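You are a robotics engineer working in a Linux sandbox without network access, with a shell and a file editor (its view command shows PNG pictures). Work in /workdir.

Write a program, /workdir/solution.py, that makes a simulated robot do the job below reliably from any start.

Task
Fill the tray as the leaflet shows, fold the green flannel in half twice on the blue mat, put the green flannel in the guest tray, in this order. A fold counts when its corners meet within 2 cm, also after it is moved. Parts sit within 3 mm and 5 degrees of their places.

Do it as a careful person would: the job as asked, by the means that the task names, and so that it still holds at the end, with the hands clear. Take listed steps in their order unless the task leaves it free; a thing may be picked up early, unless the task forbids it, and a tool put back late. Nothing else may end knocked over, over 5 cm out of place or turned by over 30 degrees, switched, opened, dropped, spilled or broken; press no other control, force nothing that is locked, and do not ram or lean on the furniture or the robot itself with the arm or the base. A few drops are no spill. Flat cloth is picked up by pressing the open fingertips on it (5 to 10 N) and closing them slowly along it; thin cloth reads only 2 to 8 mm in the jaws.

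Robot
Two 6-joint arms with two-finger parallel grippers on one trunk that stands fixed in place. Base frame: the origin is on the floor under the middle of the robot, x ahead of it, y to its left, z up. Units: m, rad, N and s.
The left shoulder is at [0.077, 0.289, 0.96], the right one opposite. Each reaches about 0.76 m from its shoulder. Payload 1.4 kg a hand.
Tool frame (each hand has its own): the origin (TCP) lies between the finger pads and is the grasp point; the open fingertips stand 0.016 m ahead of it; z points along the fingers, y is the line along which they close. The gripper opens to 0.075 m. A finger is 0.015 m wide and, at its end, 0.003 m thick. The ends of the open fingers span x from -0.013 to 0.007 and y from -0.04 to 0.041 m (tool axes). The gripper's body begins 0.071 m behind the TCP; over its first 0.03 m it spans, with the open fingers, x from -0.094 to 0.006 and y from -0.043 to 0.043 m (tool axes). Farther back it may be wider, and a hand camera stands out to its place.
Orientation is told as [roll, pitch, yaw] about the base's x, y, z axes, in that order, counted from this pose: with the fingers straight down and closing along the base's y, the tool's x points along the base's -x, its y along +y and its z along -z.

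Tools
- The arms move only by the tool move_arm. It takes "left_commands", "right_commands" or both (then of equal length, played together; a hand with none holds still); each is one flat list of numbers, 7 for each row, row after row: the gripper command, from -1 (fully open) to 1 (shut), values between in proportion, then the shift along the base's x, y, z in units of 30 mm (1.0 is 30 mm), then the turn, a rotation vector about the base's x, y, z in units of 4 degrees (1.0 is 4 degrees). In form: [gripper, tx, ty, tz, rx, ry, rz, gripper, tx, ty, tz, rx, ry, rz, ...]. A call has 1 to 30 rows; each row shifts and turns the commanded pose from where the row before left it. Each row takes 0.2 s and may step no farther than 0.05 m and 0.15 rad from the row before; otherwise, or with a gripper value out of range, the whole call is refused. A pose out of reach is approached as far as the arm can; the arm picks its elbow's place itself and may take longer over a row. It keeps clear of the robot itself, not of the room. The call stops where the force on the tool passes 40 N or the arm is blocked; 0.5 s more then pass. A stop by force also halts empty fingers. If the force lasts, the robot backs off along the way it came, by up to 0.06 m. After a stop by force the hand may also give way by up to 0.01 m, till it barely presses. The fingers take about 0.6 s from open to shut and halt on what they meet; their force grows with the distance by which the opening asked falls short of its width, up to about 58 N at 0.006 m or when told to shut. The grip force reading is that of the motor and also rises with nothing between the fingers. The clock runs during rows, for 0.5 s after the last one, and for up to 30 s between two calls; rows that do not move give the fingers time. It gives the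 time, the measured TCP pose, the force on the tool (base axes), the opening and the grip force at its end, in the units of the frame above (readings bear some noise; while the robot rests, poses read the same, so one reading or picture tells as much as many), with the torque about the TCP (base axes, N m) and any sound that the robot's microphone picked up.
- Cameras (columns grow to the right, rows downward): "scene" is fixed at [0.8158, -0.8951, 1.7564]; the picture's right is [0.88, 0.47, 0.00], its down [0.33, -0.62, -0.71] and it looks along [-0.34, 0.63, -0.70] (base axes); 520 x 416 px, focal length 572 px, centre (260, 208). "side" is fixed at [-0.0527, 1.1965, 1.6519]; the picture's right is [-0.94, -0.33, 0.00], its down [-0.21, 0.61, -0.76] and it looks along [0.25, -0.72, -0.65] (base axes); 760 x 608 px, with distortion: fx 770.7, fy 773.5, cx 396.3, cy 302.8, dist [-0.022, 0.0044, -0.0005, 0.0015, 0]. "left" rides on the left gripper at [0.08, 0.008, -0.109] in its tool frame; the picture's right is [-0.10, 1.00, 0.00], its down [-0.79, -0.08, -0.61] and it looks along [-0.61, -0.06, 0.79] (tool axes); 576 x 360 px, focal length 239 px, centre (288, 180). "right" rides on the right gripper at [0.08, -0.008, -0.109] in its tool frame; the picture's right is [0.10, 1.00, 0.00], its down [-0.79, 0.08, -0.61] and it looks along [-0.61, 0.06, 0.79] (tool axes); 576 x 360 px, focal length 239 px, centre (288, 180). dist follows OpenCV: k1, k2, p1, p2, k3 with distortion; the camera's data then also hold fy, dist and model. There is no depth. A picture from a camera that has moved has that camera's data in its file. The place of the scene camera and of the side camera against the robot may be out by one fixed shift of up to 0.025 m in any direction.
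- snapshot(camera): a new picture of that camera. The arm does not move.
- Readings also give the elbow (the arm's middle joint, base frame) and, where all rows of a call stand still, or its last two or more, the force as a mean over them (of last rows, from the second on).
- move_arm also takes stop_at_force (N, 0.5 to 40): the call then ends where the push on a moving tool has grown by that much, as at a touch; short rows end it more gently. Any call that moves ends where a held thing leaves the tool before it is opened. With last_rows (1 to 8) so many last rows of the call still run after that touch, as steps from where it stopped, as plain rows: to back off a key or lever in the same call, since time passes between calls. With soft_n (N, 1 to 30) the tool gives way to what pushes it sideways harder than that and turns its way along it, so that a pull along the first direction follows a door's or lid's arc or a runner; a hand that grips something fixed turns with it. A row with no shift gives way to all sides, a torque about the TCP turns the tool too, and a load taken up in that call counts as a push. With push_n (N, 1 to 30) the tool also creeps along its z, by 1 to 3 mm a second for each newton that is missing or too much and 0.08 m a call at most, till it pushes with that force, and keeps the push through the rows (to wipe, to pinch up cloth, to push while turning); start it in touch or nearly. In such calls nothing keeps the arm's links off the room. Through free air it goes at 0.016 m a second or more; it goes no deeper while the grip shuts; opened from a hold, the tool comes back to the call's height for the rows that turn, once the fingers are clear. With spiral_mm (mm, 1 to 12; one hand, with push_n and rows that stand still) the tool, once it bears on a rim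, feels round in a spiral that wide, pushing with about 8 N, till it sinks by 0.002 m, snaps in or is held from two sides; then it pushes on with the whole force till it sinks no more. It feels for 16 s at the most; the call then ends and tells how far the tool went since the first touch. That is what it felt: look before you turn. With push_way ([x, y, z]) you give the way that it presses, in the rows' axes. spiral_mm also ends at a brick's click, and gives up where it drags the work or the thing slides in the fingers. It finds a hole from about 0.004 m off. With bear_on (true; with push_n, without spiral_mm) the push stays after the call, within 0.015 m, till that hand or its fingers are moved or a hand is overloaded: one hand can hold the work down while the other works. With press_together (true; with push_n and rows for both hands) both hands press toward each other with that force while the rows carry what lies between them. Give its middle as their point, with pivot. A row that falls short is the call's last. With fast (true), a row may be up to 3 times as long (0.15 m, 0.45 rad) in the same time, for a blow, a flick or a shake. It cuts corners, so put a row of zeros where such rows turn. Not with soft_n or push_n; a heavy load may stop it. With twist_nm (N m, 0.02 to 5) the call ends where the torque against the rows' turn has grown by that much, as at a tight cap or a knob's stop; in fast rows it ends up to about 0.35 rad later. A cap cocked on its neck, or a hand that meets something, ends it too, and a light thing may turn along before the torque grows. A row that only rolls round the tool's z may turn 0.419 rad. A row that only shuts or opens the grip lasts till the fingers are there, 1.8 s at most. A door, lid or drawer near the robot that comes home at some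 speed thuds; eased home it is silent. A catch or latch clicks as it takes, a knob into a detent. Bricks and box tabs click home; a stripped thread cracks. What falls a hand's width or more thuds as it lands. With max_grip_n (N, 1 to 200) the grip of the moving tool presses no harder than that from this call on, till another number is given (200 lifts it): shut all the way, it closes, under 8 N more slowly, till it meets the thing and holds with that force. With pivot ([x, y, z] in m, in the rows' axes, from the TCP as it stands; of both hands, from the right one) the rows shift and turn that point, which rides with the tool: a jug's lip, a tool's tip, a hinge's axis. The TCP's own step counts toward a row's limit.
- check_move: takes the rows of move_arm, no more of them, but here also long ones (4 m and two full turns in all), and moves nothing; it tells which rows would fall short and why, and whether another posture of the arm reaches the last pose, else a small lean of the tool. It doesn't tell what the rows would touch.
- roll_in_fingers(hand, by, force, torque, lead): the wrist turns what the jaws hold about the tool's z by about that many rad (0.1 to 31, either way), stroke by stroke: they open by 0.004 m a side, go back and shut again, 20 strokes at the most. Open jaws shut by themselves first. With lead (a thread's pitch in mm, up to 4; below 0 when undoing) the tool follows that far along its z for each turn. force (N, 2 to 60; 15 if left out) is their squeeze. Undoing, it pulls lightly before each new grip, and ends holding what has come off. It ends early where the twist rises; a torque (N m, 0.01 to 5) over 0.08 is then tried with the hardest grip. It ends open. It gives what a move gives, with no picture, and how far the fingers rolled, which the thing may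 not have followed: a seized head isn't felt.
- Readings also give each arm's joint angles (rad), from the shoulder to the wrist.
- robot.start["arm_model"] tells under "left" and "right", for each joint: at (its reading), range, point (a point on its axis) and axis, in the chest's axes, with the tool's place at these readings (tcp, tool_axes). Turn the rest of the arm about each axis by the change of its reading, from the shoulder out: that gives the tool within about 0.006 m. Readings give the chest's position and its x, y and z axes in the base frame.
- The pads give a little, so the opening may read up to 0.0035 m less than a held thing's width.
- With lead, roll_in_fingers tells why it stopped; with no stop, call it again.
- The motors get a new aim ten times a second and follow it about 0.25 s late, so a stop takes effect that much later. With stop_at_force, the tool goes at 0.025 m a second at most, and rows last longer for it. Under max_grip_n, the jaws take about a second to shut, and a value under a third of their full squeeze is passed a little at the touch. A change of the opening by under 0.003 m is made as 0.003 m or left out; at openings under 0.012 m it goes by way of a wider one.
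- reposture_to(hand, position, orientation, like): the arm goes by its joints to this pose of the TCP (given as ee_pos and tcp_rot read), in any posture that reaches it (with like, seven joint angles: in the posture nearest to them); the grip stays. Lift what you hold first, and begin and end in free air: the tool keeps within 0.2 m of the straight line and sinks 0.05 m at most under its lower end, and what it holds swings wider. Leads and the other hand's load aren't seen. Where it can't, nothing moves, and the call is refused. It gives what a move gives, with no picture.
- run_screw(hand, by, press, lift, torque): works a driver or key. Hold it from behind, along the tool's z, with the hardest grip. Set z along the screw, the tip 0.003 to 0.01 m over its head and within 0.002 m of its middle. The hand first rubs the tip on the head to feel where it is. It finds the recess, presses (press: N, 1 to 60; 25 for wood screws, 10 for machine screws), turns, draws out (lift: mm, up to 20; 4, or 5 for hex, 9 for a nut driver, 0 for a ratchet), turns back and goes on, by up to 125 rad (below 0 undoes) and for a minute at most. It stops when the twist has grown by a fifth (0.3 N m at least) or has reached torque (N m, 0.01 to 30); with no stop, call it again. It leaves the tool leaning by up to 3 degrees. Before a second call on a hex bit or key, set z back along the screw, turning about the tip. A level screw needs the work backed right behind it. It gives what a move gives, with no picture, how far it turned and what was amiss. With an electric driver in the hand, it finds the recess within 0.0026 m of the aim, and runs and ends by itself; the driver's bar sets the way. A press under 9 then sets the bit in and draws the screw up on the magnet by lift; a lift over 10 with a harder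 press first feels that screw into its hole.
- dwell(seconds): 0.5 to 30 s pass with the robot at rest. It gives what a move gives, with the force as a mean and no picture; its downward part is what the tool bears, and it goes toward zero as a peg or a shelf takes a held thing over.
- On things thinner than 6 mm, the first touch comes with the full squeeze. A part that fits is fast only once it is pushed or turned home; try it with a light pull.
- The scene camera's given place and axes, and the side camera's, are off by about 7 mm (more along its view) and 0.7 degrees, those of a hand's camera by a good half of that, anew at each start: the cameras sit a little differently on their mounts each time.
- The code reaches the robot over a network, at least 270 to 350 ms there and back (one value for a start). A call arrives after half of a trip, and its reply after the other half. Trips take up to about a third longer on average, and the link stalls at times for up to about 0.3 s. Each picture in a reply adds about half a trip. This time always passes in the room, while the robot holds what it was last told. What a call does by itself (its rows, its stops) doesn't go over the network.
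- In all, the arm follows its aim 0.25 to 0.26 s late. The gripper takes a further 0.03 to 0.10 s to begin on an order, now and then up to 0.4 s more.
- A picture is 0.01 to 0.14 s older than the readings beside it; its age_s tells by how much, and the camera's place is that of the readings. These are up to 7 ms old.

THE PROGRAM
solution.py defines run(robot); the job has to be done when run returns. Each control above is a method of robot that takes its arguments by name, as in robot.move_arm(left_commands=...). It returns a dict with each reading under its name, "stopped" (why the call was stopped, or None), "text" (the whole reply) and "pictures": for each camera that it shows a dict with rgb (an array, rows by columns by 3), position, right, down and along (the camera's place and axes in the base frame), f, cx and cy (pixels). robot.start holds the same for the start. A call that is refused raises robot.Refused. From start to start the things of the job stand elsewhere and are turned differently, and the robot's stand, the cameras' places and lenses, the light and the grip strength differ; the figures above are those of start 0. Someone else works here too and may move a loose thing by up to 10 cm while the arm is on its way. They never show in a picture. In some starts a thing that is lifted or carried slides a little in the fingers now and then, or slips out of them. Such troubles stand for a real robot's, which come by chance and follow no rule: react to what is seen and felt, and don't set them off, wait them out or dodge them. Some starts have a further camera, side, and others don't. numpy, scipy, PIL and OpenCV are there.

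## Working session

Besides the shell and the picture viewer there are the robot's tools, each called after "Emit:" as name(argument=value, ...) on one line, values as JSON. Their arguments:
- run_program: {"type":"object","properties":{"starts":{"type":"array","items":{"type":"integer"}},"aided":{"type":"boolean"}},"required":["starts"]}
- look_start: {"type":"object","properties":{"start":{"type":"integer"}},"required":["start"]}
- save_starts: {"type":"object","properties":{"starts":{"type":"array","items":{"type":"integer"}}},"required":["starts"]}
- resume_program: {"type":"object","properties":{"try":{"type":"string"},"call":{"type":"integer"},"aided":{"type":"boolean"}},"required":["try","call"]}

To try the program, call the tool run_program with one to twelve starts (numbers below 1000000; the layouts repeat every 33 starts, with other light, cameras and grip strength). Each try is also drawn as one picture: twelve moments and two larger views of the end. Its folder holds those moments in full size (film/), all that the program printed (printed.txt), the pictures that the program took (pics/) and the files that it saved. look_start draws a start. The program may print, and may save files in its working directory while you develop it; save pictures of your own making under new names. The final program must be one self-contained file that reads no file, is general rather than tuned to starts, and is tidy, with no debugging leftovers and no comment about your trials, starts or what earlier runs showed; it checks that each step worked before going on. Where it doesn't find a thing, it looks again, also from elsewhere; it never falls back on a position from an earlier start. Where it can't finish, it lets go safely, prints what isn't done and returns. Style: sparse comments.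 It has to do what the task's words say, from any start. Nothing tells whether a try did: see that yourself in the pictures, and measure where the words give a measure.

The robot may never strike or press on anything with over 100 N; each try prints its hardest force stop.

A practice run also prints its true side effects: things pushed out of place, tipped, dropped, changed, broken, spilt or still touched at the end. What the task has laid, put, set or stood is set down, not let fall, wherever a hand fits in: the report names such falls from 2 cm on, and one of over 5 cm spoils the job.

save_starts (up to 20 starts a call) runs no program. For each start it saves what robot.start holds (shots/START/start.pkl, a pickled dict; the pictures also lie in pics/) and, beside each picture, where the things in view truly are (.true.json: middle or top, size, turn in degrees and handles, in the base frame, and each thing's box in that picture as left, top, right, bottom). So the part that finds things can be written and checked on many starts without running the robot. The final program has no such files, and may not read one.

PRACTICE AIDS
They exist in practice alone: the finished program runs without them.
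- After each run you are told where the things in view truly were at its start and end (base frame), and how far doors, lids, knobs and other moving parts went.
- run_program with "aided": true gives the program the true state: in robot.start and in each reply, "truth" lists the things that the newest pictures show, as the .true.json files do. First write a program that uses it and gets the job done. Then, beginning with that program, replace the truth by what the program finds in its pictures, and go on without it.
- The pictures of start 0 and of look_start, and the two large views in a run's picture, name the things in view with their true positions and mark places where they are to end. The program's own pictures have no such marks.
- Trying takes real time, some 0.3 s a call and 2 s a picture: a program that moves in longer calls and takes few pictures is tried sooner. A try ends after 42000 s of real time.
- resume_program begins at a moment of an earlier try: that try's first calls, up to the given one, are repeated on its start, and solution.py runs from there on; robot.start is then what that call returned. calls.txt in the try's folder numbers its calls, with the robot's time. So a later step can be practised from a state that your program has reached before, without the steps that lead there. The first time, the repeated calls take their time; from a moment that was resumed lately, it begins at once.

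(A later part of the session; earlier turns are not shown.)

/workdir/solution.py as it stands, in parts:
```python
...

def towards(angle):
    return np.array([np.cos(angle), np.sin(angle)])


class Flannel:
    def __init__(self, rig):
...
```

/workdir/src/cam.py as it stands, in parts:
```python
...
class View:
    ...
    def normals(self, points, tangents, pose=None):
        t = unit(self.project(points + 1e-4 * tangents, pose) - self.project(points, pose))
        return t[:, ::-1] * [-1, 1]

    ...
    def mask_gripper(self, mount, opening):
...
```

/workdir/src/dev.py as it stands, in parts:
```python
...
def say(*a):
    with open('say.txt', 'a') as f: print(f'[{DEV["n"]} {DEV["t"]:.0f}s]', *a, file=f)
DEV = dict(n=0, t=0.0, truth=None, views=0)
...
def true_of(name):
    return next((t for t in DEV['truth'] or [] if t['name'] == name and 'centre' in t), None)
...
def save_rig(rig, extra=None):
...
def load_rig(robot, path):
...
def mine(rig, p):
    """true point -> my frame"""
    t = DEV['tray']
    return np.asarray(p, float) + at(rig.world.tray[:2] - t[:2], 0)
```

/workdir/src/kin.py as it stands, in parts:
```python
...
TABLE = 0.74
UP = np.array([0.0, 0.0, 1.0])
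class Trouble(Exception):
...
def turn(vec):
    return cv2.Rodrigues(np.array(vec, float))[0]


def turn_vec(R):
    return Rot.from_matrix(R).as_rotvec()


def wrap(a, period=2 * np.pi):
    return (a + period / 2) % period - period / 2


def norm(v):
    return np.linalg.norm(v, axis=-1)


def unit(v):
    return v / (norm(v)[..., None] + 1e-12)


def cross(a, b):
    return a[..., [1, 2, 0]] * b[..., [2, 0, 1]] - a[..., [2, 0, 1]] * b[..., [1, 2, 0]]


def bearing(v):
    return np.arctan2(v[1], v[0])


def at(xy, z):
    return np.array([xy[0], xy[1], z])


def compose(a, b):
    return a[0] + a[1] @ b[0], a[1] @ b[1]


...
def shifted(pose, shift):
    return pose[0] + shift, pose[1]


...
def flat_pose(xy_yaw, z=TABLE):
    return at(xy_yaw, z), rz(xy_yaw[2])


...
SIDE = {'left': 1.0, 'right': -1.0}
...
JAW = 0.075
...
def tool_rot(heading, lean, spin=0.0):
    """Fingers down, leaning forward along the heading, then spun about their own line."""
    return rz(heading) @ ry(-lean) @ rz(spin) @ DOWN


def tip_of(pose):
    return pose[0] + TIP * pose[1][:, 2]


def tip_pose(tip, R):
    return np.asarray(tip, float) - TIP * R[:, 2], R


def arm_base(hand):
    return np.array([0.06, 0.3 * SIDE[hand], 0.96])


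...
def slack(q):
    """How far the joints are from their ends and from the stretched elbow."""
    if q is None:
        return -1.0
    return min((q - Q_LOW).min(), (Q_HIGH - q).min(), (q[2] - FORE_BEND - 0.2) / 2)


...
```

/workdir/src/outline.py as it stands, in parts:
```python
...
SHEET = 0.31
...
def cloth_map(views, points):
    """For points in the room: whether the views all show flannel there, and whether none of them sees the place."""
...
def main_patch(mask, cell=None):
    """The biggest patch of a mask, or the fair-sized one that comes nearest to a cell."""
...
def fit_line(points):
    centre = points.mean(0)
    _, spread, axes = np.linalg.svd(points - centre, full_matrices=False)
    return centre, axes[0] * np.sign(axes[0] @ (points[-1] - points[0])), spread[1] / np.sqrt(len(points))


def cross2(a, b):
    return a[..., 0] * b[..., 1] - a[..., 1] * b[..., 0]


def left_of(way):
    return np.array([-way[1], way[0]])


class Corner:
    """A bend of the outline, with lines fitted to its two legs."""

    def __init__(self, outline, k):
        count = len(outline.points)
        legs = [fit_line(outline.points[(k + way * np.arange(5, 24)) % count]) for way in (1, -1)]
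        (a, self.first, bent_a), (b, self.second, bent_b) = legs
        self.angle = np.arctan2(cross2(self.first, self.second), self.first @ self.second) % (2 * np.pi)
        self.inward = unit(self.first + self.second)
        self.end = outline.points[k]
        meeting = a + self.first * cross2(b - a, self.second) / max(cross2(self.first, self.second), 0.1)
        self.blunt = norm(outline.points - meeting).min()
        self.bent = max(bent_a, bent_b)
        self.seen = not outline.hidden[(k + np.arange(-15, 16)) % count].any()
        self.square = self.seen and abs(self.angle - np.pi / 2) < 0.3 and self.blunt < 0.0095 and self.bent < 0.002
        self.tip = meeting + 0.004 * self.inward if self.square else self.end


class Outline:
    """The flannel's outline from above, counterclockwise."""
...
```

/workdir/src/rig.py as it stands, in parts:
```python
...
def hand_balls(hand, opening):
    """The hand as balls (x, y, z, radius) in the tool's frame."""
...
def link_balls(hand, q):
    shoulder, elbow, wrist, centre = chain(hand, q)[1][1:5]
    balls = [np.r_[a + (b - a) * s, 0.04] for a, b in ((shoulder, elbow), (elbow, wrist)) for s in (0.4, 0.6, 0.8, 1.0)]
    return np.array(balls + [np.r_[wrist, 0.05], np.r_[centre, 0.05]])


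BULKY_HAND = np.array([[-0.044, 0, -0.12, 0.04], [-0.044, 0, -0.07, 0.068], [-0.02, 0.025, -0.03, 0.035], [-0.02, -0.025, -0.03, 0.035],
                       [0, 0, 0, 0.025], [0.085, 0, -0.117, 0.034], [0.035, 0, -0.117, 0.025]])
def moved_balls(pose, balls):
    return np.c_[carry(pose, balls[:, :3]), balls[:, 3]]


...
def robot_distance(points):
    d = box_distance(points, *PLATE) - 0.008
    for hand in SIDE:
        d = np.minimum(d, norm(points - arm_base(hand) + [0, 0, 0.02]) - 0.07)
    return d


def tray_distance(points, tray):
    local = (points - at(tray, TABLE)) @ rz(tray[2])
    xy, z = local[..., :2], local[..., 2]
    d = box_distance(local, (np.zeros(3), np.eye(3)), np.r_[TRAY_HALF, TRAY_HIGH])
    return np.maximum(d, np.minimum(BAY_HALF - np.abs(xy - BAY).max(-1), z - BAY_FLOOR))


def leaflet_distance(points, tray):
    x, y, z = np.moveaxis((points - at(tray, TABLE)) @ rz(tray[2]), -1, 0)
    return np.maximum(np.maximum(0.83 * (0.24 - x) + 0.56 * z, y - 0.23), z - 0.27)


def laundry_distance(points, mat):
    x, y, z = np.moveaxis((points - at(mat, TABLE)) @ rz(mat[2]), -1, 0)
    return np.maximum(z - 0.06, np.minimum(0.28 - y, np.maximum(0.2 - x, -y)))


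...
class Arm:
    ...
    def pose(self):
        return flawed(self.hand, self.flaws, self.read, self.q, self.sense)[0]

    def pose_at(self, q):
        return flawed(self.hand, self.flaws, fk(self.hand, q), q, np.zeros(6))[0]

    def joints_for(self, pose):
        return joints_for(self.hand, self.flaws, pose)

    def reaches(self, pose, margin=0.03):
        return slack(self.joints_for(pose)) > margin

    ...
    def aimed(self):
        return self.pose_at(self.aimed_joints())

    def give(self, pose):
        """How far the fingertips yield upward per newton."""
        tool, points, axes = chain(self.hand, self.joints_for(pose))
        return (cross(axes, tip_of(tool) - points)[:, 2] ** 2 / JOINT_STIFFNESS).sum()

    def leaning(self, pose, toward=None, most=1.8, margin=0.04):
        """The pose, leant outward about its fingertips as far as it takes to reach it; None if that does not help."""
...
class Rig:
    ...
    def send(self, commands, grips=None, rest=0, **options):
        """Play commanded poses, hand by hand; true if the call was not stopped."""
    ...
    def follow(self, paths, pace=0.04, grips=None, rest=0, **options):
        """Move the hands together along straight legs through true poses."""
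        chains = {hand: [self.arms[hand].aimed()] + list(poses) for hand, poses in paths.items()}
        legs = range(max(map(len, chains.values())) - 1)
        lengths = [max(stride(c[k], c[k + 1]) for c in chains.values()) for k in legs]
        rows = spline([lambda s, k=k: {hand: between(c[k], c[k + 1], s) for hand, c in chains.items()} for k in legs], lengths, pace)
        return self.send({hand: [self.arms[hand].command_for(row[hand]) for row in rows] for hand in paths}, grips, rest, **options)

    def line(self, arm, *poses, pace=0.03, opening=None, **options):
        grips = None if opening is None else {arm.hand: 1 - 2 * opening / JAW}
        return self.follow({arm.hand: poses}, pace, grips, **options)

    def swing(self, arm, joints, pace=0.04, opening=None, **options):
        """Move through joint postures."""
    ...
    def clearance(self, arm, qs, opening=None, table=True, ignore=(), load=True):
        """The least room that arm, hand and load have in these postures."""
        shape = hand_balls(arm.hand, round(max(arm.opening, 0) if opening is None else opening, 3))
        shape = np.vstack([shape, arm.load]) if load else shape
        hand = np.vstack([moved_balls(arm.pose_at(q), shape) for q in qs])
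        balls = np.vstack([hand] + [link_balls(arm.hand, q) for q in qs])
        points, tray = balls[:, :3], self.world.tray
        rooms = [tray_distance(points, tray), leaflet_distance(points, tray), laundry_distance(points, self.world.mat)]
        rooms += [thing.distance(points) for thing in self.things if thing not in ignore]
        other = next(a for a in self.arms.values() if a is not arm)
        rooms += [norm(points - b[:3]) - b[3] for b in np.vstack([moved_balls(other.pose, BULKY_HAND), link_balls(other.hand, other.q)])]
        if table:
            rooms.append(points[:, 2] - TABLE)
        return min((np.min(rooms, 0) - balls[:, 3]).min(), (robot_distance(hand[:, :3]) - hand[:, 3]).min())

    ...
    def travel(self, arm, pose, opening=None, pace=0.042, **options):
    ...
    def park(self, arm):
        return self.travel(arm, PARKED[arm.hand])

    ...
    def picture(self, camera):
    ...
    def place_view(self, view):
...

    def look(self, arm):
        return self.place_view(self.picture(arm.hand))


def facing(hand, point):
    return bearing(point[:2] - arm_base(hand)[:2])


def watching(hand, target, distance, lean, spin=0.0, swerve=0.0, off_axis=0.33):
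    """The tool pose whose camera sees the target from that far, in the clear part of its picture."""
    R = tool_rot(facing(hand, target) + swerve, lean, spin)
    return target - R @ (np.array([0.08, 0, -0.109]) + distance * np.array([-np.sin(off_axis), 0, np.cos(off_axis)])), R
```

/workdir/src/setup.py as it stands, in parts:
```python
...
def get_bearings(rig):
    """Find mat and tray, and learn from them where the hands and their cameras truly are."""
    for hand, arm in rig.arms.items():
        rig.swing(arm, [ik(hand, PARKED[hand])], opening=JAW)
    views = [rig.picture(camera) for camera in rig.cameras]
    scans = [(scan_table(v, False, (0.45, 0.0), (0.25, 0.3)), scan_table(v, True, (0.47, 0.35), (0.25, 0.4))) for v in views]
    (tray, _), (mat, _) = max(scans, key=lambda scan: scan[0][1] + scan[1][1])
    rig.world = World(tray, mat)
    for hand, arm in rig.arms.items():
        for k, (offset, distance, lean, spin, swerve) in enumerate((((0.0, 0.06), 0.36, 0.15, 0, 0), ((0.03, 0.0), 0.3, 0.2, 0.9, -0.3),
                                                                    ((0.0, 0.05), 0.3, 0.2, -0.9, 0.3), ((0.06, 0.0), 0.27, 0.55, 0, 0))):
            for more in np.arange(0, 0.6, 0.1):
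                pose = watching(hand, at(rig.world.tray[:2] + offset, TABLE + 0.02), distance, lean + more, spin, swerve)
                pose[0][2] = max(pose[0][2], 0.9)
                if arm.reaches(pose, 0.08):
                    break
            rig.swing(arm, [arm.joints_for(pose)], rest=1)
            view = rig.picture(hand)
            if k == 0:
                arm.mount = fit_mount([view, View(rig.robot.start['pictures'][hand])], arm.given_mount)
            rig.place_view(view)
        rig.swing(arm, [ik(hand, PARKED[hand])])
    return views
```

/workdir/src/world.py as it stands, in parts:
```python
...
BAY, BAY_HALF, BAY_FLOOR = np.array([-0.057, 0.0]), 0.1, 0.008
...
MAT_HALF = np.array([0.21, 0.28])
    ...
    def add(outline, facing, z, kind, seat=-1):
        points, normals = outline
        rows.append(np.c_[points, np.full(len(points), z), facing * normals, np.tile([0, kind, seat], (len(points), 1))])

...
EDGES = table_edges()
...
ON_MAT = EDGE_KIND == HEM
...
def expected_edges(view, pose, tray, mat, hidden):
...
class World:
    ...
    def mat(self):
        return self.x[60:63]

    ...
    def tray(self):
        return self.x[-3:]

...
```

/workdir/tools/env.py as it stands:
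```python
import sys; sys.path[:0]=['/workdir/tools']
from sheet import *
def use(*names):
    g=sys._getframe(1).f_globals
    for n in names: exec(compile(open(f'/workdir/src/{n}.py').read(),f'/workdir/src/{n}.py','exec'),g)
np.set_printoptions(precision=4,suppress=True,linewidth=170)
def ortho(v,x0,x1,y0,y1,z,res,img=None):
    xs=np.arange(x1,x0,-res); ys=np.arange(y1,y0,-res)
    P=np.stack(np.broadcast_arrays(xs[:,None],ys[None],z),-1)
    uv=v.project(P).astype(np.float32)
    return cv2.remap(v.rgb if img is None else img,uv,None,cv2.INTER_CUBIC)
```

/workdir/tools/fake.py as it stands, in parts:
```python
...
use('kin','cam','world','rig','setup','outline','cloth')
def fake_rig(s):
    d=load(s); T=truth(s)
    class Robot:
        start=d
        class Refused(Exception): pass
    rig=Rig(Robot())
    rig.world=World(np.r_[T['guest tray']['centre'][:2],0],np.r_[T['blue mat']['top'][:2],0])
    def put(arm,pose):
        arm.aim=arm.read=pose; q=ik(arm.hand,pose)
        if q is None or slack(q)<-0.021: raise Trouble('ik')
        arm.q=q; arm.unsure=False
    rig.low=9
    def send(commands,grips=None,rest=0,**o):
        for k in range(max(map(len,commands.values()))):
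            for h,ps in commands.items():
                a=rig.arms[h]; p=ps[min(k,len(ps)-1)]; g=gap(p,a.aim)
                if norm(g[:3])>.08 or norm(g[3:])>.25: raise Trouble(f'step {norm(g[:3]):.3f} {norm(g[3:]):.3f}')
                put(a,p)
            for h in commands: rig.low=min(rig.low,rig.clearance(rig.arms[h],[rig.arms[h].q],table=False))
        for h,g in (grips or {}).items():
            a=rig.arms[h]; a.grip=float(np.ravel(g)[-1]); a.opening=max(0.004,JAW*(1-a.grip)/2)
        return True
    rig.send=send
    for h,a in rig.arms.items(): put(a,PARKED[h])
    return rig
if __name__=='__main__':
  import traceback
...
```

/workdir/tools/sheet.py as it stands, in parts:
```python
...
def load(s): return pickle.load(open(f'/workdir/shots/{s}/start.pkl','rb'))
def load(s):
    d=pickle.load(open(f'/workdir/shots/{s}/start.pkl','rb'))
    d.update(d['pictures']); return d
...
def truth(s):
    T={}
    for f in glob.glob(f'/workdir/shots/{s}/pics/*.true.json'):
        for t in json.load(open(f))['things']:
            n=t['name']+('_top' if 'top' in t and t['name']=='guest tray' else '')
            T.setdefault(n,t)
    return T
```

```bash
cd /workdir/tools; cat > r13.py <<'E'
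from fake import *
for s in (15,0,10,31,5):
    rig=fake_rig(s); print(s,rig.world.tray)
    for hand,arm in rig.arms.items():
        v=View(load(s)['pictures'][hand]); v.mask_gripper(arm.mount,JAW); out=[]
        j=-SIDE[hand]*facing(hand,rig.world.tray[:2])
        for dj,q2,q4,q6 in itertools.product((-.3,0,.3),(.7,.85,1.0),(1.0,1.25,1.45),(-1.5,0,1.5)):
            q=np.array([j+dj,q2,.6,q4,1.57,q6]); pose=arm.pose_at(q)
            if pose[0][2]<.88: continue
            c=rig.clearance(arm,[q])
            if c<.03: continue
            ch=expected_edges(v,compose(pose,arm.mount),rig.world.tray,rig.world.mat,np.zeros(len(EDGES),bool))[0]
            out.append(((~ON_MAT[ch]).sum(),ON_MAT[ch].sum(),dj,q2,q4,q6,pose[0][2].round(2),round(c,2)))
        print('  ',hand,[tuple(map(float,o)) for o in sorted(out)[::-1][:3]],[tuple(map(float,o)) for o in out if o[2:6]==(0,.85,1.45,0)])
E
python3 r13.py
```

```text
15 [0.355 0.1   0.   ]
   left [(335.0, 33.0, -0.3, 1.0, 1.45, -1.5, 0.92, 0.08), (329.0, 29.0, -0.3, 0.7, 1.45, -1.5, 1.07, 0.18), (312.0, 18.0, -0.3, 0.85, 1.25, -1.5, 1.01, 0.1)] [(88.0, 0.0, 0.0, 0.85, 1.45, 0.0, 0.98, 0.2)]
   right [(339.0, 35.0, -0.3, 0.85, 1.45, -1.5, 0.99, 0.18), (331.0, 36.0, -0.3, 0.7, 1.45, -1.5, 1.06, 0.23), (320.0, 138.0, 0.0, 0.85, 1.45, 0.0, 0.98, 0.16)] [(320.0, 138.0, 0.0, 0.85, 1.45, 0.0, 0.98, 0.16)]
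0 [0.455 0.    0.   ]
   left [(328.0, 46.0, -0.3, 0.85, 1.45, 0.0, 0.98, 0.2), (315.0, 70.0, 0.0, 0.85, 1.45, 1.5, 0.99, 0.2), (312.0, 67.0, 0.0, 1.0, 1.45, 1.5, 0.92, 0.13)] [(309.0, 25.0, 0.0, 0.85, 1.45, 0.0, 0.98, 0.2)]
   right [(328.0, 88.0, -0.3, 0.85, 1.45, 0.0, 0.98, 0.2), (323.0, 41.0, 0.0, 0.85, 1.45, 1.5, 0.99, 0.2), (311.0, 91.0, 0.0, 1.0, 1.45, 0.0, 0.91, 0.13)] [(310.0, 136.0, 0.0, 0.85, 1.45, 0.0, 0.98, 0.2)]
10 [0.405 0.    0.   ]
   left [(329.0, 43.0, -0.3, 0.7, 1.45, -1.5, 1.06, 0.23), (326.0, 46.0, -0.3, 1.0, 1.45, -1.5, 0.92, 0.14), (325.0, 45.0, -0.3, 0.85, 1.45, -1.5, 0.99, 0.18)] [(281.0, 14.0, 0.0, 0.85, 1.45, 0.0, 0.98, 0.2)]
   right [(332.0, 24.0, -0.3, 0.85, 1.45, -1.5, 0.99, 0.18), (328.0, 14.0, -0.3, 1.0, 1.45, -1.5, 0.92, 0.14), (314.0, 55.0, -0.3, 0.7, 1.45, -1.5, 1.06, 0.23)] [(282.0, 133.0, 0.0, 0.85, 1.45, 0.0, 0.98, 0.2)]
31 [0.455 0.1   0.   ]
   left [(339.0, 47.0, -0.3, 1.0, 1.45, -1.5, 0.92, 0.14), (316.0, 61.0, 0.0, 0.85, 1.45, 1.5, 0.99, 0.2), (315.0, 33.0, 0.3, 0.7, 1.25, 1.5, 1.08, 0.25)] [(238.0, 24.0, 0.0, 0.85, 1.45, 0.0, 0.98, 0.2)]
   right [(343.0, 74.0, -0.3, 0.85, 1.45, 0.0, 0.98, 0.2), (339.0, 106.0, -0.3, 0.7, 1.45, 0.0, 1.05, 0.26), (338.0, 51.0, 0.0, 0.85, 1.45, 1.5, 0.99, 0.2)] [(307.0, 137.0, 0.0, 0.85, 1.45, 0.0, 0.98, 0.2)]
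5 [0.505 0.05  0.   ]
   left [(339.0, 53.0, -0.3, 0.7, 1.45, -1.5, 1.07, 0.23), (334.0, 55.0, -0.3, 0.85, 1.45, 0.0, 0.98, 0.2), (327.0, 98.0, 0.0, 0.85, 1.45, 1.5, 0.99, 0.2)] [(303.0, 33.0, 0.0, 0.85, 1.45, 0.0, 0.98, 0.2)]
   right [(354.0, 84.0, -0.3, 0.85, 1.45, 0.0, 0.98, 0.2), (348.0, 20.0, 0.3, 1.0, 1.45, 0.0, 0.91, 0.13), (340.0, 97.0, -0.3, 0.7, 1.45, 0.0, 1.05, 0.26)] [(303.0, 134.0, 0.0, 0.85, 1.45, 0.0, 0.98, 0.2)]
```

```bash
cd /workdir; python3 - <<'E'
s=open('src/setup.py').read()
s=s.replace('''            rig.place_view(view)
        rig.swing''','''            rig.place_view(view)
        stretched = np.array([-SIDE[hand] * facing(hand, rig.world.tray) - 0.25, 0.95, 0.6, 1.43, np.pi / 2, 0.0])
        rig.swing(arm, [stretched], rest=1)
        rig.look(arm)
        rig.swing''')
open('src/setup.py','w').write(s)

s=open('src/rig.py').read()
s=s.replace("rooms += [norm(points - b[:3]) - b[3] for b in","rooms += [norm(points - b[:3]) - b[3] - 0.02 for b in")
s=s.replace('''    def look(self, arm):
        return self.place_view(self.picture(arm.hand))
''','''    def look(self, arm):
        return self.place_view(self.picture(arm.hand))

    def inspect(self, arm, target, distance, leans=(0.0, 1.2), swerves=(0, 0.5, -0.5), spin=0.0, opening=JAW):
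        """Look at a place from as steeply above as the arm can."""
        for lean, swerve in itertools.product(np.arange(*leans, 0.1), swerves):
            pose = watching(arm.hand, target, distance, lean, spin, swerve)
            q = arm.joints_for(pose)
            if slack(q) > 0.05 and self.clearance(arm, [q], opening) > 0.02:
                self.travel(arm, pose, opening)
                return self.look(arm)
        raise Trouble(f'the {arm.hand} hand finds no place to look from')
''')
open('src/rig.py','w').write(s)

s=open('src/outline.py').read()
s+='''
    def corner_near(self, spot, inward, within):
        """The square corner that opens that way, near a spot; or None."""
        corners = self.corners() if self.found else []
        fitting = [c for c in corners if c.square and c.inward @ unit(inward) > 0.85 and norm(c.tip - spot) < within]
        return min(fitting, key=lambda c: norm(c.tip - spot), default=None)

    def near_edge(self):
        """The right and left end of a whole edge that lies flat toward the robot, or None."""
        for right, left in itertools.permutations([c for c in self.corners() if c.square], 2):
            along = unit(left.tip - right.tip)
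            ahead = -left_of(along)
            straight = ((self.points - right.tip) @ ahead).min() > -0.018
            square = min(right.inward @ unit(ahead + along), left.inward @ unit(ahead - along)) > 0.95
            if abs(norm(left.tip - right.tip) - SHEET) < 0.018 and along[1] > 0.8 and straight and square and self.area > 0.58 * SHEET ** 2:
                return right.tip, left.tip
        return None

    def quad(self):
        """Where lines along its four sides meet: near right, far right, far left, near left."""
        yaw = wrap(np.radians(cv2.minAreaRect(self.points.astype(np.float32))[2]), np.pi / 2)
        lines = []
        for k in range(4):
            out = towards(yaw + (k - 1) * np.pi / 2)
            depth, along = self.points @ out, self.points @ left_of(out)
            middle = np.abs(along - (along.max() + along.min()) / 2) < np.ptp(along) / 2 - 0.02
            lines.append(fit_line(self.points[middle & (depth > self.centre @ out)])[:2])
        return np.array([a + u * cross2(b - a, v) / cross2(u, v) for (a, u), (b, v) in zip(lines[-1:] + lines, lines)])
'''
s=s.replace('''class Corner:''','''def towards(angle):
    return np.array([np.cos(angle), np.sin(angle)])


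class Corner:''')
open('src/outline.py','w').write(s)
E
cat > src/cloth.py <<'E'


# ---------------------------------------------------------------- handling the flannel

ACROSS = np.pi / 2
AHEAD, LEFT = np.array([1.0, 0.0]), np.array([0.0, 1.0])


class Flannel:
    def __init__(self, rig):
        self.rig = rig
        self.left, self.right = rig.arms['left'], rig.arms['right']
        self.mat_corner = rig.world.mat[:2] - MAT_HALF
        self.station = self.choose_station()

    def choose_station(self):
        """Where the near right corner is to lie: well on the mat, yet within the right arm's reach."""
        for share in np.linspace(1, 0, 11):
            spot = self.mat_corner + [0.02 + 0.05 * share, 0.012 + 0.04 * share]
            spot[0] = max(spot[0], 0.295)
            if self.pinch_pose(self.right, spot + 0.03, ACROSS, most=0.62):
                break
        return spot

    def pinch_pose(self, arm, xy, heading, top=0.005, most=0.77):
        pose = arm.leaning(tip_pose(at(xy, TABLE + top), tool_rot(heading, 0)), heading, most, 0.06)
        if pose and arm.reaches(shifted(pose, 0.03 * UP), 0.02) and self.rig.clearance(arm, [arm.joints_for(pose)], 0.06, table=False) > 0.004:
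            return pose
        return None

    def pinch_along(self, arm, xy, way, top=0.005, stray=0.9):
        """A pose that closes as nearly along that way as the arm can, or None."""
        for off in sorted(np.linspace(-stray, stray, 13), key=abs):
            for heading in sorted(wrap(bearing(way) + off + np.array([ACROSS, -ACROSS])), key=lambda h: abs(wrap(h - 1.0))):
                pose = self.pinch_pose(arm, xy, heading, top)
                if pose:
                    return pose
        return None

    def hold(self, arm, tip, heading, toward=None):
        for back in np.arange(0, 1, 0.05) * np.sign(heading - facing(arm.hand, tip)):
            pose = arm.leaning(tip_pose(tip, tool_rot(heading - back, 0)), toward)
            if pose:
                return pose
        raise Trouble(f'the {arm.hand} arm cannot hold the flannel there')

    @staticmethod
    def holds(arm):
        return arm.grip > 0.99 and 0.0007 < arm.opening < 0.035

    def check_hold(self, *arms):
        if not all(map(self.holds, arms)):
            raise Trouble('the flannel is not in the fingers')

    def hover(self, arm, pose, width):
        if pose is None:
            raise Trouble(f'the {arm.hand} hand cannot pinch the flannel where it lies')
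        self.rig.travel(arm, arm.leaning(shifted(pose, 0.07 * UP)), opening=width)

    def pinch(self, poses, force=7.0):
        """From hovering, press the open fingertips on the cloth and close them slowly."""
        rig = self.rig
        if None in poses.values():
            raise Trouble('a hand cannot pinch the flannel where it lies')
        rig.follow({arm.hand: [shifted(pose, 0.03 * UP), shifted(pose, 0.014 * UP)] for arm, pose in poses.items()}, 0.02)
        presses = {arm: 0.7 * at(pose[0] - arm.pose[0], 0) - (0.003 + force * arm.give(pose)) * UP for arm, pose in poses.items()}
        rig.follow({arm.hand: [shifted(pose, presses[arm])] for arm, pose in poses.items()}, 0.01, rest=1)
        if not self.jaws(poses, 0, 10):
            self.jaws(poses, 0, 1)
        rig.follow({arm.hand: [shifted(pose, 0.012 * UP)] for arm, pose in poses.items()}, 0.02)
        self.check_hold(*poses)

    def jaws(self, arms, width, rows, shift=np.zeros(3)):
        return self.rig.send({arm.hand: [shifted(arm.aim, shift * (k + 1) / rows) for k in range(rows)] for arm in arms},
                             {arm.hand: np.linspace(arm.grip, 1 - 2 * width / JAW, rows + 1)[1:] for arm in arms})

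    def move(self, tips, headings=None, pace=0.03, toward=None, **options):
        """Take the fingertips through these points, leaning as little as they may; headings are those at the end."""
        chains = {arm: np.array([tip_of(arm.aimed())] + list(points)) for arm, points in tips.items()}
        counts = np.maximum(1, np.ceil(np.max([norm(np.diff(c, axis=0)) for c in chains.values()], 0) / 0.03)).astype(int)
        paths = {}
        for arm, points in chains.items():
            R = arm.aimed()[1]
            upright = turn(cross(R[:, 2], -UP) * np.arccos(min(-R[2, 2], 1)) / max(norm(R[:2, 2]), 1e-9)) @ R
            first = bearing(-upright[:, 0])
            steps = [a + (b - a) * (k + 1) / n for a, b, n in zip(points, points[1:], counts) for k in range(n)]
            turns = np.linspace(first, (headings or {}).get(arm, first), len(steps) + 1)[1:]
            off = turn_vec(R @ self.hold(arm, points[0], first, toward)[1].T)
            paths[arm.hand] = []
            for k, (tip, heading) in enumerate(zip(steps, turns)):
                pose = self.hold(arm, tip, heading, toward)
                eased = tip_pose(tip, turn(off * max(0, 1 - (k + 1) / 4)) @ pose[1])
                paths[arm.hand].append(eased if arm.reaches(eased, 0.01) else pose)
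        return self.rig.follow(paths, pace, **options)

    def carry(self, tips, *arguments, **options):
        arrived = self.move(tips, *arguments, **options)
        self.check_hold(*tips)
        if not arrived:
            raise Trouble('the hands were stopped with the flannel')

    def let_go(self, *arms, width=0.05, shift=np.zeros(3)):
        self.jaws(arms, width, 4, shift)
        self.move({arm: [tip_of(arm.aimed()) + 0.07 * UP] for arm in arms}, pace=0.025)

    def survey(self, height=0.005, rows=(0.06, 0.26)):
        views = []
        for y in rows:
            tip = [max(self.mat_corner[0] + 0.08, 0.3), self.mat_corner[1] + y, TABLE + 0.26]
            self.rig.travel(self.left, self.hold(self.left, tip, ACROSS), opening=JAW)
            views.append(self.rig.look(self.left))
        outline = Outline(self.rig.world, views, height)
        if not outline.found:
            raise Trouble('the flannel is not to be seen')
        return outline

    def both(self, path, span, headings=None, origin=None, **options):
        """Carry both hands side by side; the path gives how far ahead of the station and how high."""
        x, y = self.station + [0, 0.02] if origin is None else origin
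        self.carry({arm: [[x + ahead, y + aside, TABLE + z] for ahead, z in path]
                    for arm, aside in ((self.right, 0), (self.left, span))}, headings, **options)

    # ---- spreading

    def pick_edge(self, outline, attempt):
        """Pinch the heap's rim a hand's width from one of its lobes."""
        reach = norm(outline.points - outline.centre)
        lobes = np.flatnonzero(reach == ndimage.maximum_filter1d(reach, 61, mode='wrap'))
        spots = [(k + way * 38) % len(reach) for k in lobes[np.argsort(-reach[lobes])] for way in (1, -1)]
        for k in np.roll(spots, -attempt):
            pose = self.pinch_along(self.left, outline.points[k] - 0.016 * outline.normals[k], outline.normals[k], 0.008, 0.5)
            if pose:
                self.hover(self.left, pose, 0.055)
                return self.pinch({self.left: pose})
        raise Trouble('the flannel lies out of reach')

    def hanging_length(self):
        """How far the flannel hangs below the left fingertips, as the right hand's camera sees it."""
        arm, tip = self.right, tip_of(self.left.pose)
        way = unit(tip[:2] - arm_base('right')[:2] + [0.25, 0])
        self.rig.travel(arm, tip_pose(at(tip[:2] - 0.27 * way, TABLE + 0.27), tool_rot(bearing(way), 0.95)), opening=JAW)
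        view = self.rig.look(arm)
        self.rig.park(arm)
        side = left_of(unit(tip[:2] - view.pose[0][:2]))
        drops, offsets = np.arange(0, 0.5, 0.003), np.arange(-0.13, 0.13, 0.003)
        cloth = cloth_map([view], tip - drops[:, None, None] * UP + offsets[:, None] * at(side, 0))[0]
        rows = np.flatnonzero(main_patch(cloth).sum(1))
        if len(rows) < 20 or drops[rows[0]] > 0.2:
            raise Trouble('the flannel does not hang from the hand')
        return drops[rows[-1]]

    def take_tail(self, length):
        """Trail the lowest corner onto the mat by the station and pinch it there with the right hand."""
        way, arm = towards(0.6), self.right
        start = self.station + [0.0, -0.035]
        raised = length - 0.15
        path = [(0, length + 0.02), (0.075, length - 0.02), (0.19 + 0.5 * raised, 0.85 * raised)]
        for _ in range(3):
            self.carry({self.left: [at(start + along * way, TABLE + z) for along, z in path]}, pace=0.025)
            self.rig.travel(arm, arm.leaning(shifted(self.pinch_pose(arm, self.station, ACROSS), 0.09 * UP - [0.01, 0.02, 0])), opening=JAW)
            outline = Outline(self.rig.world, [self.rig.look(arm)], near=self.station)
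            if not outline.found:
                break
            tip, inward = outline.tail(-way)
            pose = self.pinch_along(arm, tip + 0.022 * inward, inward)
            note('tail', self, tip - self.station, inward, bool(pose))
            if pose:
                self.hover(arm, pose, 0.058)
                return self.pinch({arm: pose})
            self.rig.park(arm)
            self.carry({self.left: [at(start + 0.15 * way, TABLE + length + 0.02)]})
            start = start + np.clip(self.station - tip, -0.05, 0.05)
            start = np.maximum(start, [0.25, self.mat_corner[1] - 0.07])
        raise Trouble('the lowest corner did not come within reach')

    def trail(self, span, heading=ACROSS):
        """Let the cloth hang from both hands, then draw it onto the mat so that its lowest part stays behind."""
        self.both([(0.08, 0.33)], span, {self.left: ACROSS, self.right: heading}, rest=2)
        self.both([(-0.015, 0.288), (0.045, 0.263), (0.195, 0.115)], span, pace=0.025)

    def put_down(self, span):
        for ahead in np.arange(0.2, 0.1, -0.02):
            pose = self.hold(self.right, at(self.station + [ahead, 0.02], TABLE + 0.022), ACROSS)
            if self.rig.clearance(self.right, [self.right.joints_for(pose)], 0.05, table=False) > 0.012:
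                break
        self.both([(ahead, 0.022)], span, {self.right: ACROSS})
        self.let_go(self.left, self.right)
        self.rig.park(self.right)

    def spread(self, outline, attempt):
        """Get two neighbouring corners into the hands and lay the flannel out by them."""
        left = self.left
        self.pick_edge(outline, attempt)
        self.carry({left: [tip_of(left.aimed()) + 0.1 * UP, at(self.station + [0.04, 0.06], TABLE + 0.47)]}, {left: 0.3}, rest=2)
        length = self.hanging_length()
        note('length', self, length)
        if length < 0.27:
            raise Trouble('no corner hangs clear')
        self.take_tail(length)
        note('tail taken', self)
        self.trail(length - 0.06)
        self.carry({left: [at(tip_of(left.aimed())[:2] + [0.05, -0.02], TABLE + 0.015)]})
        self.let_go(left)
        tip, inward = self.survey(rows=(0.12,)).tail(-AHEAD)
        note('apex', self, tip - self.station, inward)
        pose = self.pinch_along(left, tip + 0.022 * inward, inward)
        self.hover(left, pose, 0.058)
        self.pinch({left: pose})
        note('apex taken', self)
        self.trail(0.245, 0.4)
        self.put_down(0.245)

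    def recover(self):
        """Lay down whatever is held, on the mat, and clear the hands."""
        for arm in (self.right, self.left):
            if self.holds(arm):
                spot = self.station + ([0.05, 0.01] if arm is self.right else [0.14, 0.24])
                tip = tip_of(arm.aimed())
                self.move({arm: [at(tip, max(tip[2], TABLE + 0.12)), at(spot, max(tip[2] - 0.1, TABLE + 0.12)), at(spot, TABLE + 0.02)]})
            if arm.grip > -0.3 or tip_of(arm.pose)[2] < TABLE + 0.06:
                self.let_go(arm)
            if arm is self.right:
                self.rig.park(arm)

    # ---- folding

    def take_near_corners(self, ends):
        """Pinch both near corners, closing across the near edge; gives the span between the hands."""
        along = unit(ends[1] - ends[0])
        ahead = -left_of(along)
        insets = {self.right: 0.018 * ahead + 0.012 * along, self.left: 0.018 * ahead - 0.014 * along}
        poses = {}
        for (arm, inset), end in zip(insets.items(), ends):
            self.hover(arm, self.pinch_pose(arm, end + inset, bearing(along)), 0.055)
        for (arm, inset), end in zip(insets.items(), ends):
            corner = Outline(self.rig.world, [self.rig.look(arm)], near=end).corner_near(end, inset, 0.015)
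            if corner is None:
                raise Trouble('a corner is not where it was')
            note('corner', self, arm.hand, corner.tip, corner.tip - end)
            poses[arm] = self.pinch_pose(arm, corner.tip + inset, bearing(along))
        self.pinch(poses)
        return norm(tip_of(poses[self.left]) - tip_of(poses[self.right])) - 0.005

    def laid_corners(self, spots, within):
        """Each hand's camera finds the corner that lies below its own."""
        corners = [Outline(self.rig.world, [self.rig.look(arm)], near=spot).corner_near(spot, AHEAD + side * LEFT, within)
                   for arm, spot, side in zip((self.right, self.left), spots, (1, -1))]
        note('laid', self, [c and c.tip for c in corners])
        if None in corners or abs(norm(corners[0].tip - corners[1].tip) - SHEET) > 0.015:
            return None
        return np.array([c.tip for c in corners])

    def fold_once(self, ends):
        """Lift the near edge, lay the far half down first, and bring the held corners back onto the others."""
        span = self.take_near_corners(ends)
        note('near taken', self)
        origin = np.array([max(self.mat_corner[0] + 0.045, 0.27), self.station[1] + 0.025])
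        headings = {self.left: ACROSS, self.right: ACROSS}
        self.both([(0.08, 0.12)], span, headings, origin)
        for _ in range(3):
            self.both([(0.08, 0.31), (-0.03, 0.31)], span, headings, origin, rest=4)
            self.both([(-0.03, 0.287), (0.03, 0.264), (0.18, 0.119)], span, headings, origin, pace=0.025)
            below = self.laid_corners(origin + [[0, -0.012], [0, span + 0.014]], 0.07)
            if below is not None:
                break
        else:
            raise Trouble('the lower half does not lie flat')
        along = unit(below[1] - below[0])
        ahead = -left_of(along)
        insets = TUNE['x'] * ahead + np.outer([0.012 + TUNE['yr'], -0.014 + TUNE['yl']], along)
        arms = self.right, self.left
        self.carry({arm: [at(spot + 0.058 * ahead, TABLE + 0.085)] for arm, spot in zip(arms, below + insets)}, pace=0.02)
        again = self.laid_corners(below, 0.03)
        below = below if again is None else again
        self.carry({arm: [at(spot + 0.015 * ahead, TABLE + 0.042), at(spot, TABLE + 0.025)] for arm, spot in zip(arms, below + insets)},
                   {arm: bearing(along) for arm in arms}, pace=0.015)
        note('down', self, [tip_of(arm.pose) - at(spot, TABLE) for arm, spot in zip(arms, below + insets)])
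        self.let_go(*arms, shift=at(-0.022 * ahead, 0))
        self.rig.park(self.right)

    def fold_again(self, quad):
        """Turn the strip's left end over onto its right end."""
        left, rig = self.left, self.rig
        ahead = unit(quad[1] - quad[0] + quad[2] - quad[3])
        along = unit(quad[0] - quad[3])
        spot = quad[3] + 0.07 * unit(quad[2] - quad[3]) + 0.02 * along
        pose = self.pinch_pose(left, spot, bearing(left_of(along)))
        self.hover(left, pose, 0.06)
        self.pinch({left: pose})
        note('end taken', self)

        def held(point, z, roll):
            R = turn(roll * cross(UP, at(along, 0))) @ tool_rot(bearing(left_of(along)), 0)
            pose = left.leaning(tip_pose(at(point, TABLE + z), R), bearing(ahead))
            if pose is None:
                raise Trouble('the left arm does not reach round the fold')
            return pose

        rig.line(left, *[held(spot + y * along, z, roll) for y, z, roll in ((0.002, 0.02, 0), (0.03, 0.065, 0.2), (0.08, 0.1, 0.5))], pace=0.02)
        self.check_hold(left)
        view = rig.inspect(self.right, at(quad[0] + 0.03 * ahead, TABLE), 0.25)
        rig.park(self.right)
        corner = self.follow_corner(view, quad[0], -along, ahead)
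        note('still corner', self, corner, corner - quad[0])
        end = corner + (0.07 + TUNE['x2']) * left_of(along) - TUNE['y2'] * along
        path = ((-0.107, 0.115, 0.8), (-0.052, 0.095, 1.0), (-0.012, 0.06, 1.05), (0, 0.036, 1.05))
        rig.line(left, *[held(end + y * along, z, roll) for y, z, roll in path], pace=0.018)
        self.check_hold(left)
        note('down2', self, tip_of(left.pose) - at(end, TABLE))
        self.jaws([left], 0.035, 4)
        rig.line(left, held(end + 0.028 * along, 0.036, 0.95), held(end + 0.062 * along, 0.045, 0.85), pace=0.01)
        rig.line(left, held(end + 0.07 * along, 0.11, 0.4), pace=0.02)

    def follow_corner(self, view, corner, along, ahead):
        """Where the two edges that met near this corner meet now."""
        points = Outline(self.rig.world, [view], 0.008, near=corner).points - corner
        u, v = points @ along, points @ ahead
        ends, sides = u[(u < 0.04) & (v > 0.015) & (v < 0.06)], v[(v < 0.03) & (u > 0.03) & (u < 0.08)]
        if min(len(ends), len(sides)) < 10:
            raise Trouble('the strip has shifted')
        return corner + np.median(ends) * along + np.median(sides) * ahead

    def stow(self, quad):
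        """Lift the folded flannel by its spine and lay it in the tray's bay."""
        left = self.left
        ahead = unit(quad[2] - quad[3])
        outward = left_of(ahead)
        spot = (quad[2] + quad[3]) / 2 - 0.025 * outward
        pose = self.pinch_pose(left, spot, bearing(ahead), 0.015)
        self.hover(left, pose, JAW)
        self.pinch({left: pose}, 8.0)
        note('spine taken', self)
        self.carry({left: [at(spot, TABLE + 0.045), at(spot - 0.06 * outward, TABLE + 0.12), at(spot - 0.08 * outward, TABLE + 0.18)]}, pace=0.02)
        tray = self.rig.world.tray
        path = ((-0.085, 0.18), (-0.085, 0.14), (-0.04, 0.122), (0.02, 0.07), (0.05, 0.03))
        points = carry(flat_pose(tray), [(BAY[0], y, z) for y, z in path])
        self.carry({left: points[:1]}, {left: tray[2]}, pace=0.025, toward=tray[2] - ACROSS, rest=2)
        note('over bay', self)
        self.carry({left: points[1:]}, pace=0.015, toward=tray[2] - ACROSS)
        self.let_go(left, width=0.06)
E
cat > src/z0.py <<'E'

def flannel(): return true_of('green flannel')
def tell(tag=''):
    t = flannel()
    say(tag, t and {k: t[k] for k in ('centre', 'own_corners', 'top_z', 'lies_open') if k in t})
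def begin(robot):
    rig = Rig(robot)
    for t in robot.start.get('truth') or []:
        if t['name'] == 'blue mat': DEV['tray'] = np.array(t.get('top', t.get('centre'))) - [0.025, 0.425, 0]
    rig.first = get_bearings(rig); rig.first = None
    say('world', rig.world.tray, rig.world.mat, DEV.get('tray'))
    return rig
def corners(rig): return np.array([mine(rig, c) for c in flannel()['own_corners']])
def mm(a):
    if isinstance(a, (list, tuple)): return '[' + ' '.join(mm(b) for b in a) + ']'
    if isinstance(a, np.ndarray): return '(' + ','.join(mm(b) for b in a) + ')'
    return '%.0f' % (a * 1000) if isinstance(a, float) else str(a)
def note(tag, f, *a):
    rig = f.rig
    if 'taken' in tag or tag in ('down', 'down2', 'over bay'): rig.picture('scene')
    out = [tag] + [mm(b) for b in a]
    if flannel():
        c = corners(rig); out += ['| T', mm(c - [0, 0, TABLE]), 'open', flannel().get('lies_open')]
        DEV.setdefault('log', []).append((tag, a, c, {h: (arm.pose, arm.opening) for h, arm in rig.arms.items()}))
        pickle.dump(DEV['log'], open('notes.pkl', 'wb'))
        for arm in rig.arms.values():
            if arm.grip > .9:
                d = c - tip_of(arm.pose); k = norm(d).argmin(); out += ['|', arm.hand[0], k, mm(d[k]), 'w%.1f' % (arm.opening * 1000)]
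    say(*out)
def spread_of(rig):
    c = corners(rig)[:, :2]
    return mm(np.array([norm(c[i] - c[j]) for i, j in ((0, 1), (1, 2), (2, 3), (3, 0), (0, 2), (1, 3))]))
def resume(robot, path):
    rig, DEV['tray'] = load_rig(robot, '/workdir/runs/' + path)
    return rig
E
cat > src/z3.py <<'E'

TUNE = dict(x=0.042, yr=-0.005, yl=-0.012, x2=0.0, y2=0.048)
def run(robot):
    rig = begin(robot); f = Flannel(rig)
    say('station', f.station, f.mat_corner)
    for attempt in range(5):
        try:
            o = f.survey(); ends = o.near_edge(); note('SURVEY', f, ends, o.area / SHEET ** 2, [(c.tip, c.square) for c in o.corners()])
            if ends is None:
                f.spread(o, attempt); continue
            save_rig(rig, DEV['tray'])
            f.fold_once(ends)
            o = f.survey(0.008); q = o.quad(); note('FOLD1', f, q, spread_of(rig))
            for k in (0, 3): rig.inspect(f.left, at(q[k], TABLE), 0.17)
            save_rig(rig, DEV['tray'])
            f.fold_again(q)
            o = f.survey(0.014, (-0.02, 0.12)); q = o.quad(); note('FOLD2', f, q, spread_of(rig))
            rig.inspect(f.left, at(q[0], TABLE), 0.17)
            save_rig(rig, DEV['tray'])
            f.stow(q)
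            o = f.survey(0.022, (-0.26, -0.16)); q = o.quad(); note('STOWED', f, q - (rig.world.tray[:2] + BAY), spread_of(rig))
            rig.inspect(f.left, at(q[0], TABLE), 0.19)
            break
        except Trouble as e:
            note('TROUBLE', f, str(e)); f.recover()
E
sed -i 's/^use(.*/use("kin","cam","world","rig","setup","outline","cloth")/' tools/fake.py
python3 - <<'E'
s=open('/workdir/tools/fake.py').read()
s=s[:s.index("if __name__")]
open('/workdir/tools/fake.py','w').write(s)
E
cat > tools/f1.py <<'E'
from fake import *
import fake
fake.TUNE=dict(x=0.042, yr=-0.005, yl=-0.012, x2=0.0, y2=0.048); fake.note=lambda *a:None
class O:
    found=True
    def __init__(s,w,v,h=0,near=None): s.near=near
    def tail(s,way): return (s.near+[0,.01],-way) if s.near is not None else (f.station+[.03,.13],AHEAD)
    def corner_near(s,spot,i,w):
        c=O(0,0); c.tip=spot; return c
fake.Outline=O
seen=set()
for s in (map(int,sys.argv[1:]) if sys.argv[1:] else range(33)):
    key=tuple(truth(s)['blue mat']['top'])
    if key in seen: continue
    seen.add(key)
    rig=fake_rig(s); f=Flannel(rig); L,R=f.left,f.right; rig.look=lambda a:None; out=[]
    c=np.array(truth(s)['green flannel']['centre'][:2])
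    def pe(o,a): p=f.pinch_along(L,c+[.06,0],AHEAD,.008,.5); f.hover(L,p,.055); f.pinch({L:p})
    f.pick_edge=pe; f.hanging_length=lambda:.38; f.follow_corner=lambda v,c,a,b:c
    def step(n,fn):
        rig.low=9
        try: fn(); out.append(f'{n}:{rig.low*1000:.0f}')
        except Trouble as e: out.append(f'{n}:!{e}@'+'/'.join(t.name for t in traceback.extract_tb(e.__traceback__)[2:5]))
    import traceback
    step('sv',f.survey); step('spread',lambda:f.spread(None,0)); step('sv',f.survey)
    step('f1',lambda:f.fold_once([f.station,f.station+[0,.31]])); step('sv',f.survey)
    o=np.array([max(f.mat_corner[0] + 0.045, 0.27), f.station[1] + 0.013])
    for k in (0,.31): step('i',lambda:rig.inspect(L,at(o+[0,k],TABLE),.17))
    step('f2',lambda:f.fold_again(o+np.array([[0,0],[.155,0],[.155,.31],[0,.31]]))); step('sv',lambda:f.survey(0,(-.02,.12)))
    step('stow',lambda:f.stow(o+np.array([[0,0],[.155,0],[.155,.16],[0,.16]]))); step('sv',lambda:f.survey(0,(-.26,-.16)))
    print(s,f.mat_corner.round(2),(f.station-f.mat_corner).round(3),' '.join(out),flush=True)
E
cd tools; time python3 f1.py
```

```text
0 [0.27 0.14] [0.07  0.052] sv:154 spread:-9 sv:112 f1:1 sv:128 i:52 i:59 f2:28 sv:96 stow:16 sv:76
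1 [0.32 0.04] [0.07  0.052] sv:167 spread:-10 sv:102 f1:!the right hand cannot pinch the flannel where it lies@fold_once/take_near_corners/hover sv:220 i:47 i:55 f2:!the left arm does not reach round the fold@fold_again/held sv:173 stow:14 sv:70
2 [0.22 0.09] [0.075 0.052] sv:138 spread:2 sv:93 f1:24 sv:85 i:38 i:35 f2:28 sv:96 stow:16 sv:76
4 [0.27 0.04] [0.07  0.052] sv:164 spread:-4 sv:96 f1:!the right hand cannot pinch the flannel where it lies@fold_once/take_near_corners/hover sv:177 i:46 i:54 f2:!the left arm does not reach round the fold@fold_again/held sv:127 stow:16 sv:75
5 [0.32 0.19] [0.025 0.016] sv:163 spread:-19 sv:142 f1:-1 sv:164 i:20 i:28 f2:13 sv:80 stow:16 sv:76
6 [0.27 0.09] [0.07  0.052] sv:159 spread:-4 sv:96 f1:29 sv:128 i:48 i:56 f2:28 sv:96 stow:16 sv:76
8 [0.27 0.19] [0.045 0.032] sv:151 spread:-26 sv:135 f1:8 sv:148 i:35 i:43 f2:18 sv:86 stow:16 sv:76
9 [0.22 0.14] [0.075 0.048] sv:138 spread:-14 sv:93 f1:18 sv:99 i:33 i:37 f2:26 sv:94 stow:16 sv:76
11 [0.17 0.19] [0.125 0.044] sv:138 spread:-12 sv:71 f1:8 sv:122 i:27 i:32 f2:24 sv:92 stow:16 sv:68
15 [0.17 0.24] [0.125 0.012] sv:133 spread:-30 sv:100 f1:-6 sv:125 i:25 i:31 f2:12 sv:79 stow:16 sv:67
18 [0.22 0.04] [0.075 0.052] sv:134 spread:0 sv:93 f1:-13 sv:85 i:45 i:28 f2:!the left arm does not reach round the fold@fold_again/held sv:87 stow:16 sv:76
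24 [0.32 0.09] [0.07  0.052] sv:166 spread:-10 sv:105 f1:7 sv:128 i:49 i:57 f2:28 sv:96 stow:16 sv:74
27 [0.22 0.24] [0.075 0.012] sv:133 spread:-30 sv:142 f1:-6 sv:125 i:25 i:31 f2:12 sv:79 stow:16 sv:76
31 [0.27 0.24] [0.025 0.012] sv:148 spread:-30 sv:135 f1:-6 sv:164 i:32 i:40 f2:12 sv:79 stow:16 sv:76
real	1m19.740s
user	1m15.938s
sys	0m0.294s
```

```bash
cd /workdir/tools; python3 - <<'E'
s=open('fake.py').read()
s=s.replace("for h in commands: rig.low=min(rig.low,rig.clearance(rig.arms[h],[rig.arms[h].q],table=False))","""for h in commands:
                c=rig.clearance(rig.arms[h],[rig.arms[h].q],table=False)
                if c<rig.low: rig.low=c; rig.why=h[0]+':'+blame(rig,rig.arms[h])+'@'+'/'.join(f'{t.name}' for t in traceback.extract_stack() if t.filename.endswith(('cloth.py','parts.py')))+str(tip_of(rig.arms[h].pose).round(2))""")
s=s.replace("def fake_rig","""import traceback
def blame(rig,arm):
    hand=moved_balls(arm.pose,hand_balls(arm.hand,round(arm.opening,3))); balls=np.vstack([hand,link_balls(arm.hand,arm.q)]); p=balls[:,:3]; t=rig.world.tray
    o=next(a for a in rig.arms.values() if a is not arm)
    d=dict(tray=tray_distance(p,t),leaf=leaflet_distance(p,t),laundry=laundry_distance(p,rig.world.mat),arm=np.min([norm(p-b[:3])-b[3]-.02 for b in np.vstack([moved_balls(o.pose,BULKY_HAND),link_balls(o.hand,o.q)])],0),plate=np.r_[robot_distance(hand[:,:3]),np.ones(10)])
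    k=min(d,key=lambda k:(d[k]-balls[:,3]).min()); return k+'#%d'%((d[k]-balls[:,3]).argmin()-len(hand))
def fake_rig""")
open('fake.py','w').write(s)
s=open('f1.py').read()
s=s.replace("out.append(f'{n}:{rig.low*1000:.0f}')","out.append(f'{n}:{rig.low*1000:.0f} {rig.why}' if rig.low<.01 else '.')")
open('f1.py','w').write(s)
E
python3 f1.py 1 5 9 15 18 31 0
```

```text
1 [0.32 0.04] [0.07  0.052] . spread:-10 l:arm#-1@spread/trail/both/carry/move[0.45 0.26 0.83] . f1:!the right hand cannot pinch the flannel where it lies@fold_once/take_near_corners/hover . . . f2:!the left arm does not reach round the fold@fold_again/held . . .
5 [0.32 0.19] [0.025 0.016] . spread:-19 r:tray#-1@spread/take_tail/pinch[0.36 0.23 0.7 ] . f1:-1 r:tray#-1@fold_once/take_near_corners/pinch[0.36 0.22 0.71] . . . . . . .
9 [0.22 0.14] [0.075 0.048] . spread:-14 r:tray#-1@spread/take_tail/pinch[0.31 0.22 0.71] . . . . . . . . .
15 [0.17 0.24] [0.125 0.012] . spread:-30 r:tray#-1@spread/take_tail/pinch[0.31 0.28 0.7 ] . f1:-6 r:tray#-1@fold_once/take_near_corners/pinch[0.31 0.27 0.7 ] . . . . . . .
18 [0.22 0.04] [0.075 0.052] . spread:0 l:arm#-1@spread/trail/both/carry/move[0.36 0.27 0.86] . f1:-13 r:arm#8@fold_once/take_near_corners/hover[0.31 0.11 0.81] . . . f2:!the left arm does not reach round the fold@fold_again/held . . .
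31 [0.27 0.24] [0.025 0.012] . spread:-30 r:tray#-1@spread/take_tail/pinch[0.31 0.28 0.7 ] . f1:-6 r:tray#-1@fold_once/take_near_corners/pinch[0.31 0.27 0.7 ] . . . . . . .
0 [0.27 0.14] [0.07  0.052] . spread:-9 r:tray#-1@spread/take_tail/pinch[0.36 0.22 0.71] . f1:1 r:tray#-1@fold_once/take_near_corners/pinch[0.36 0.21 0.71] . . . . . . .
```

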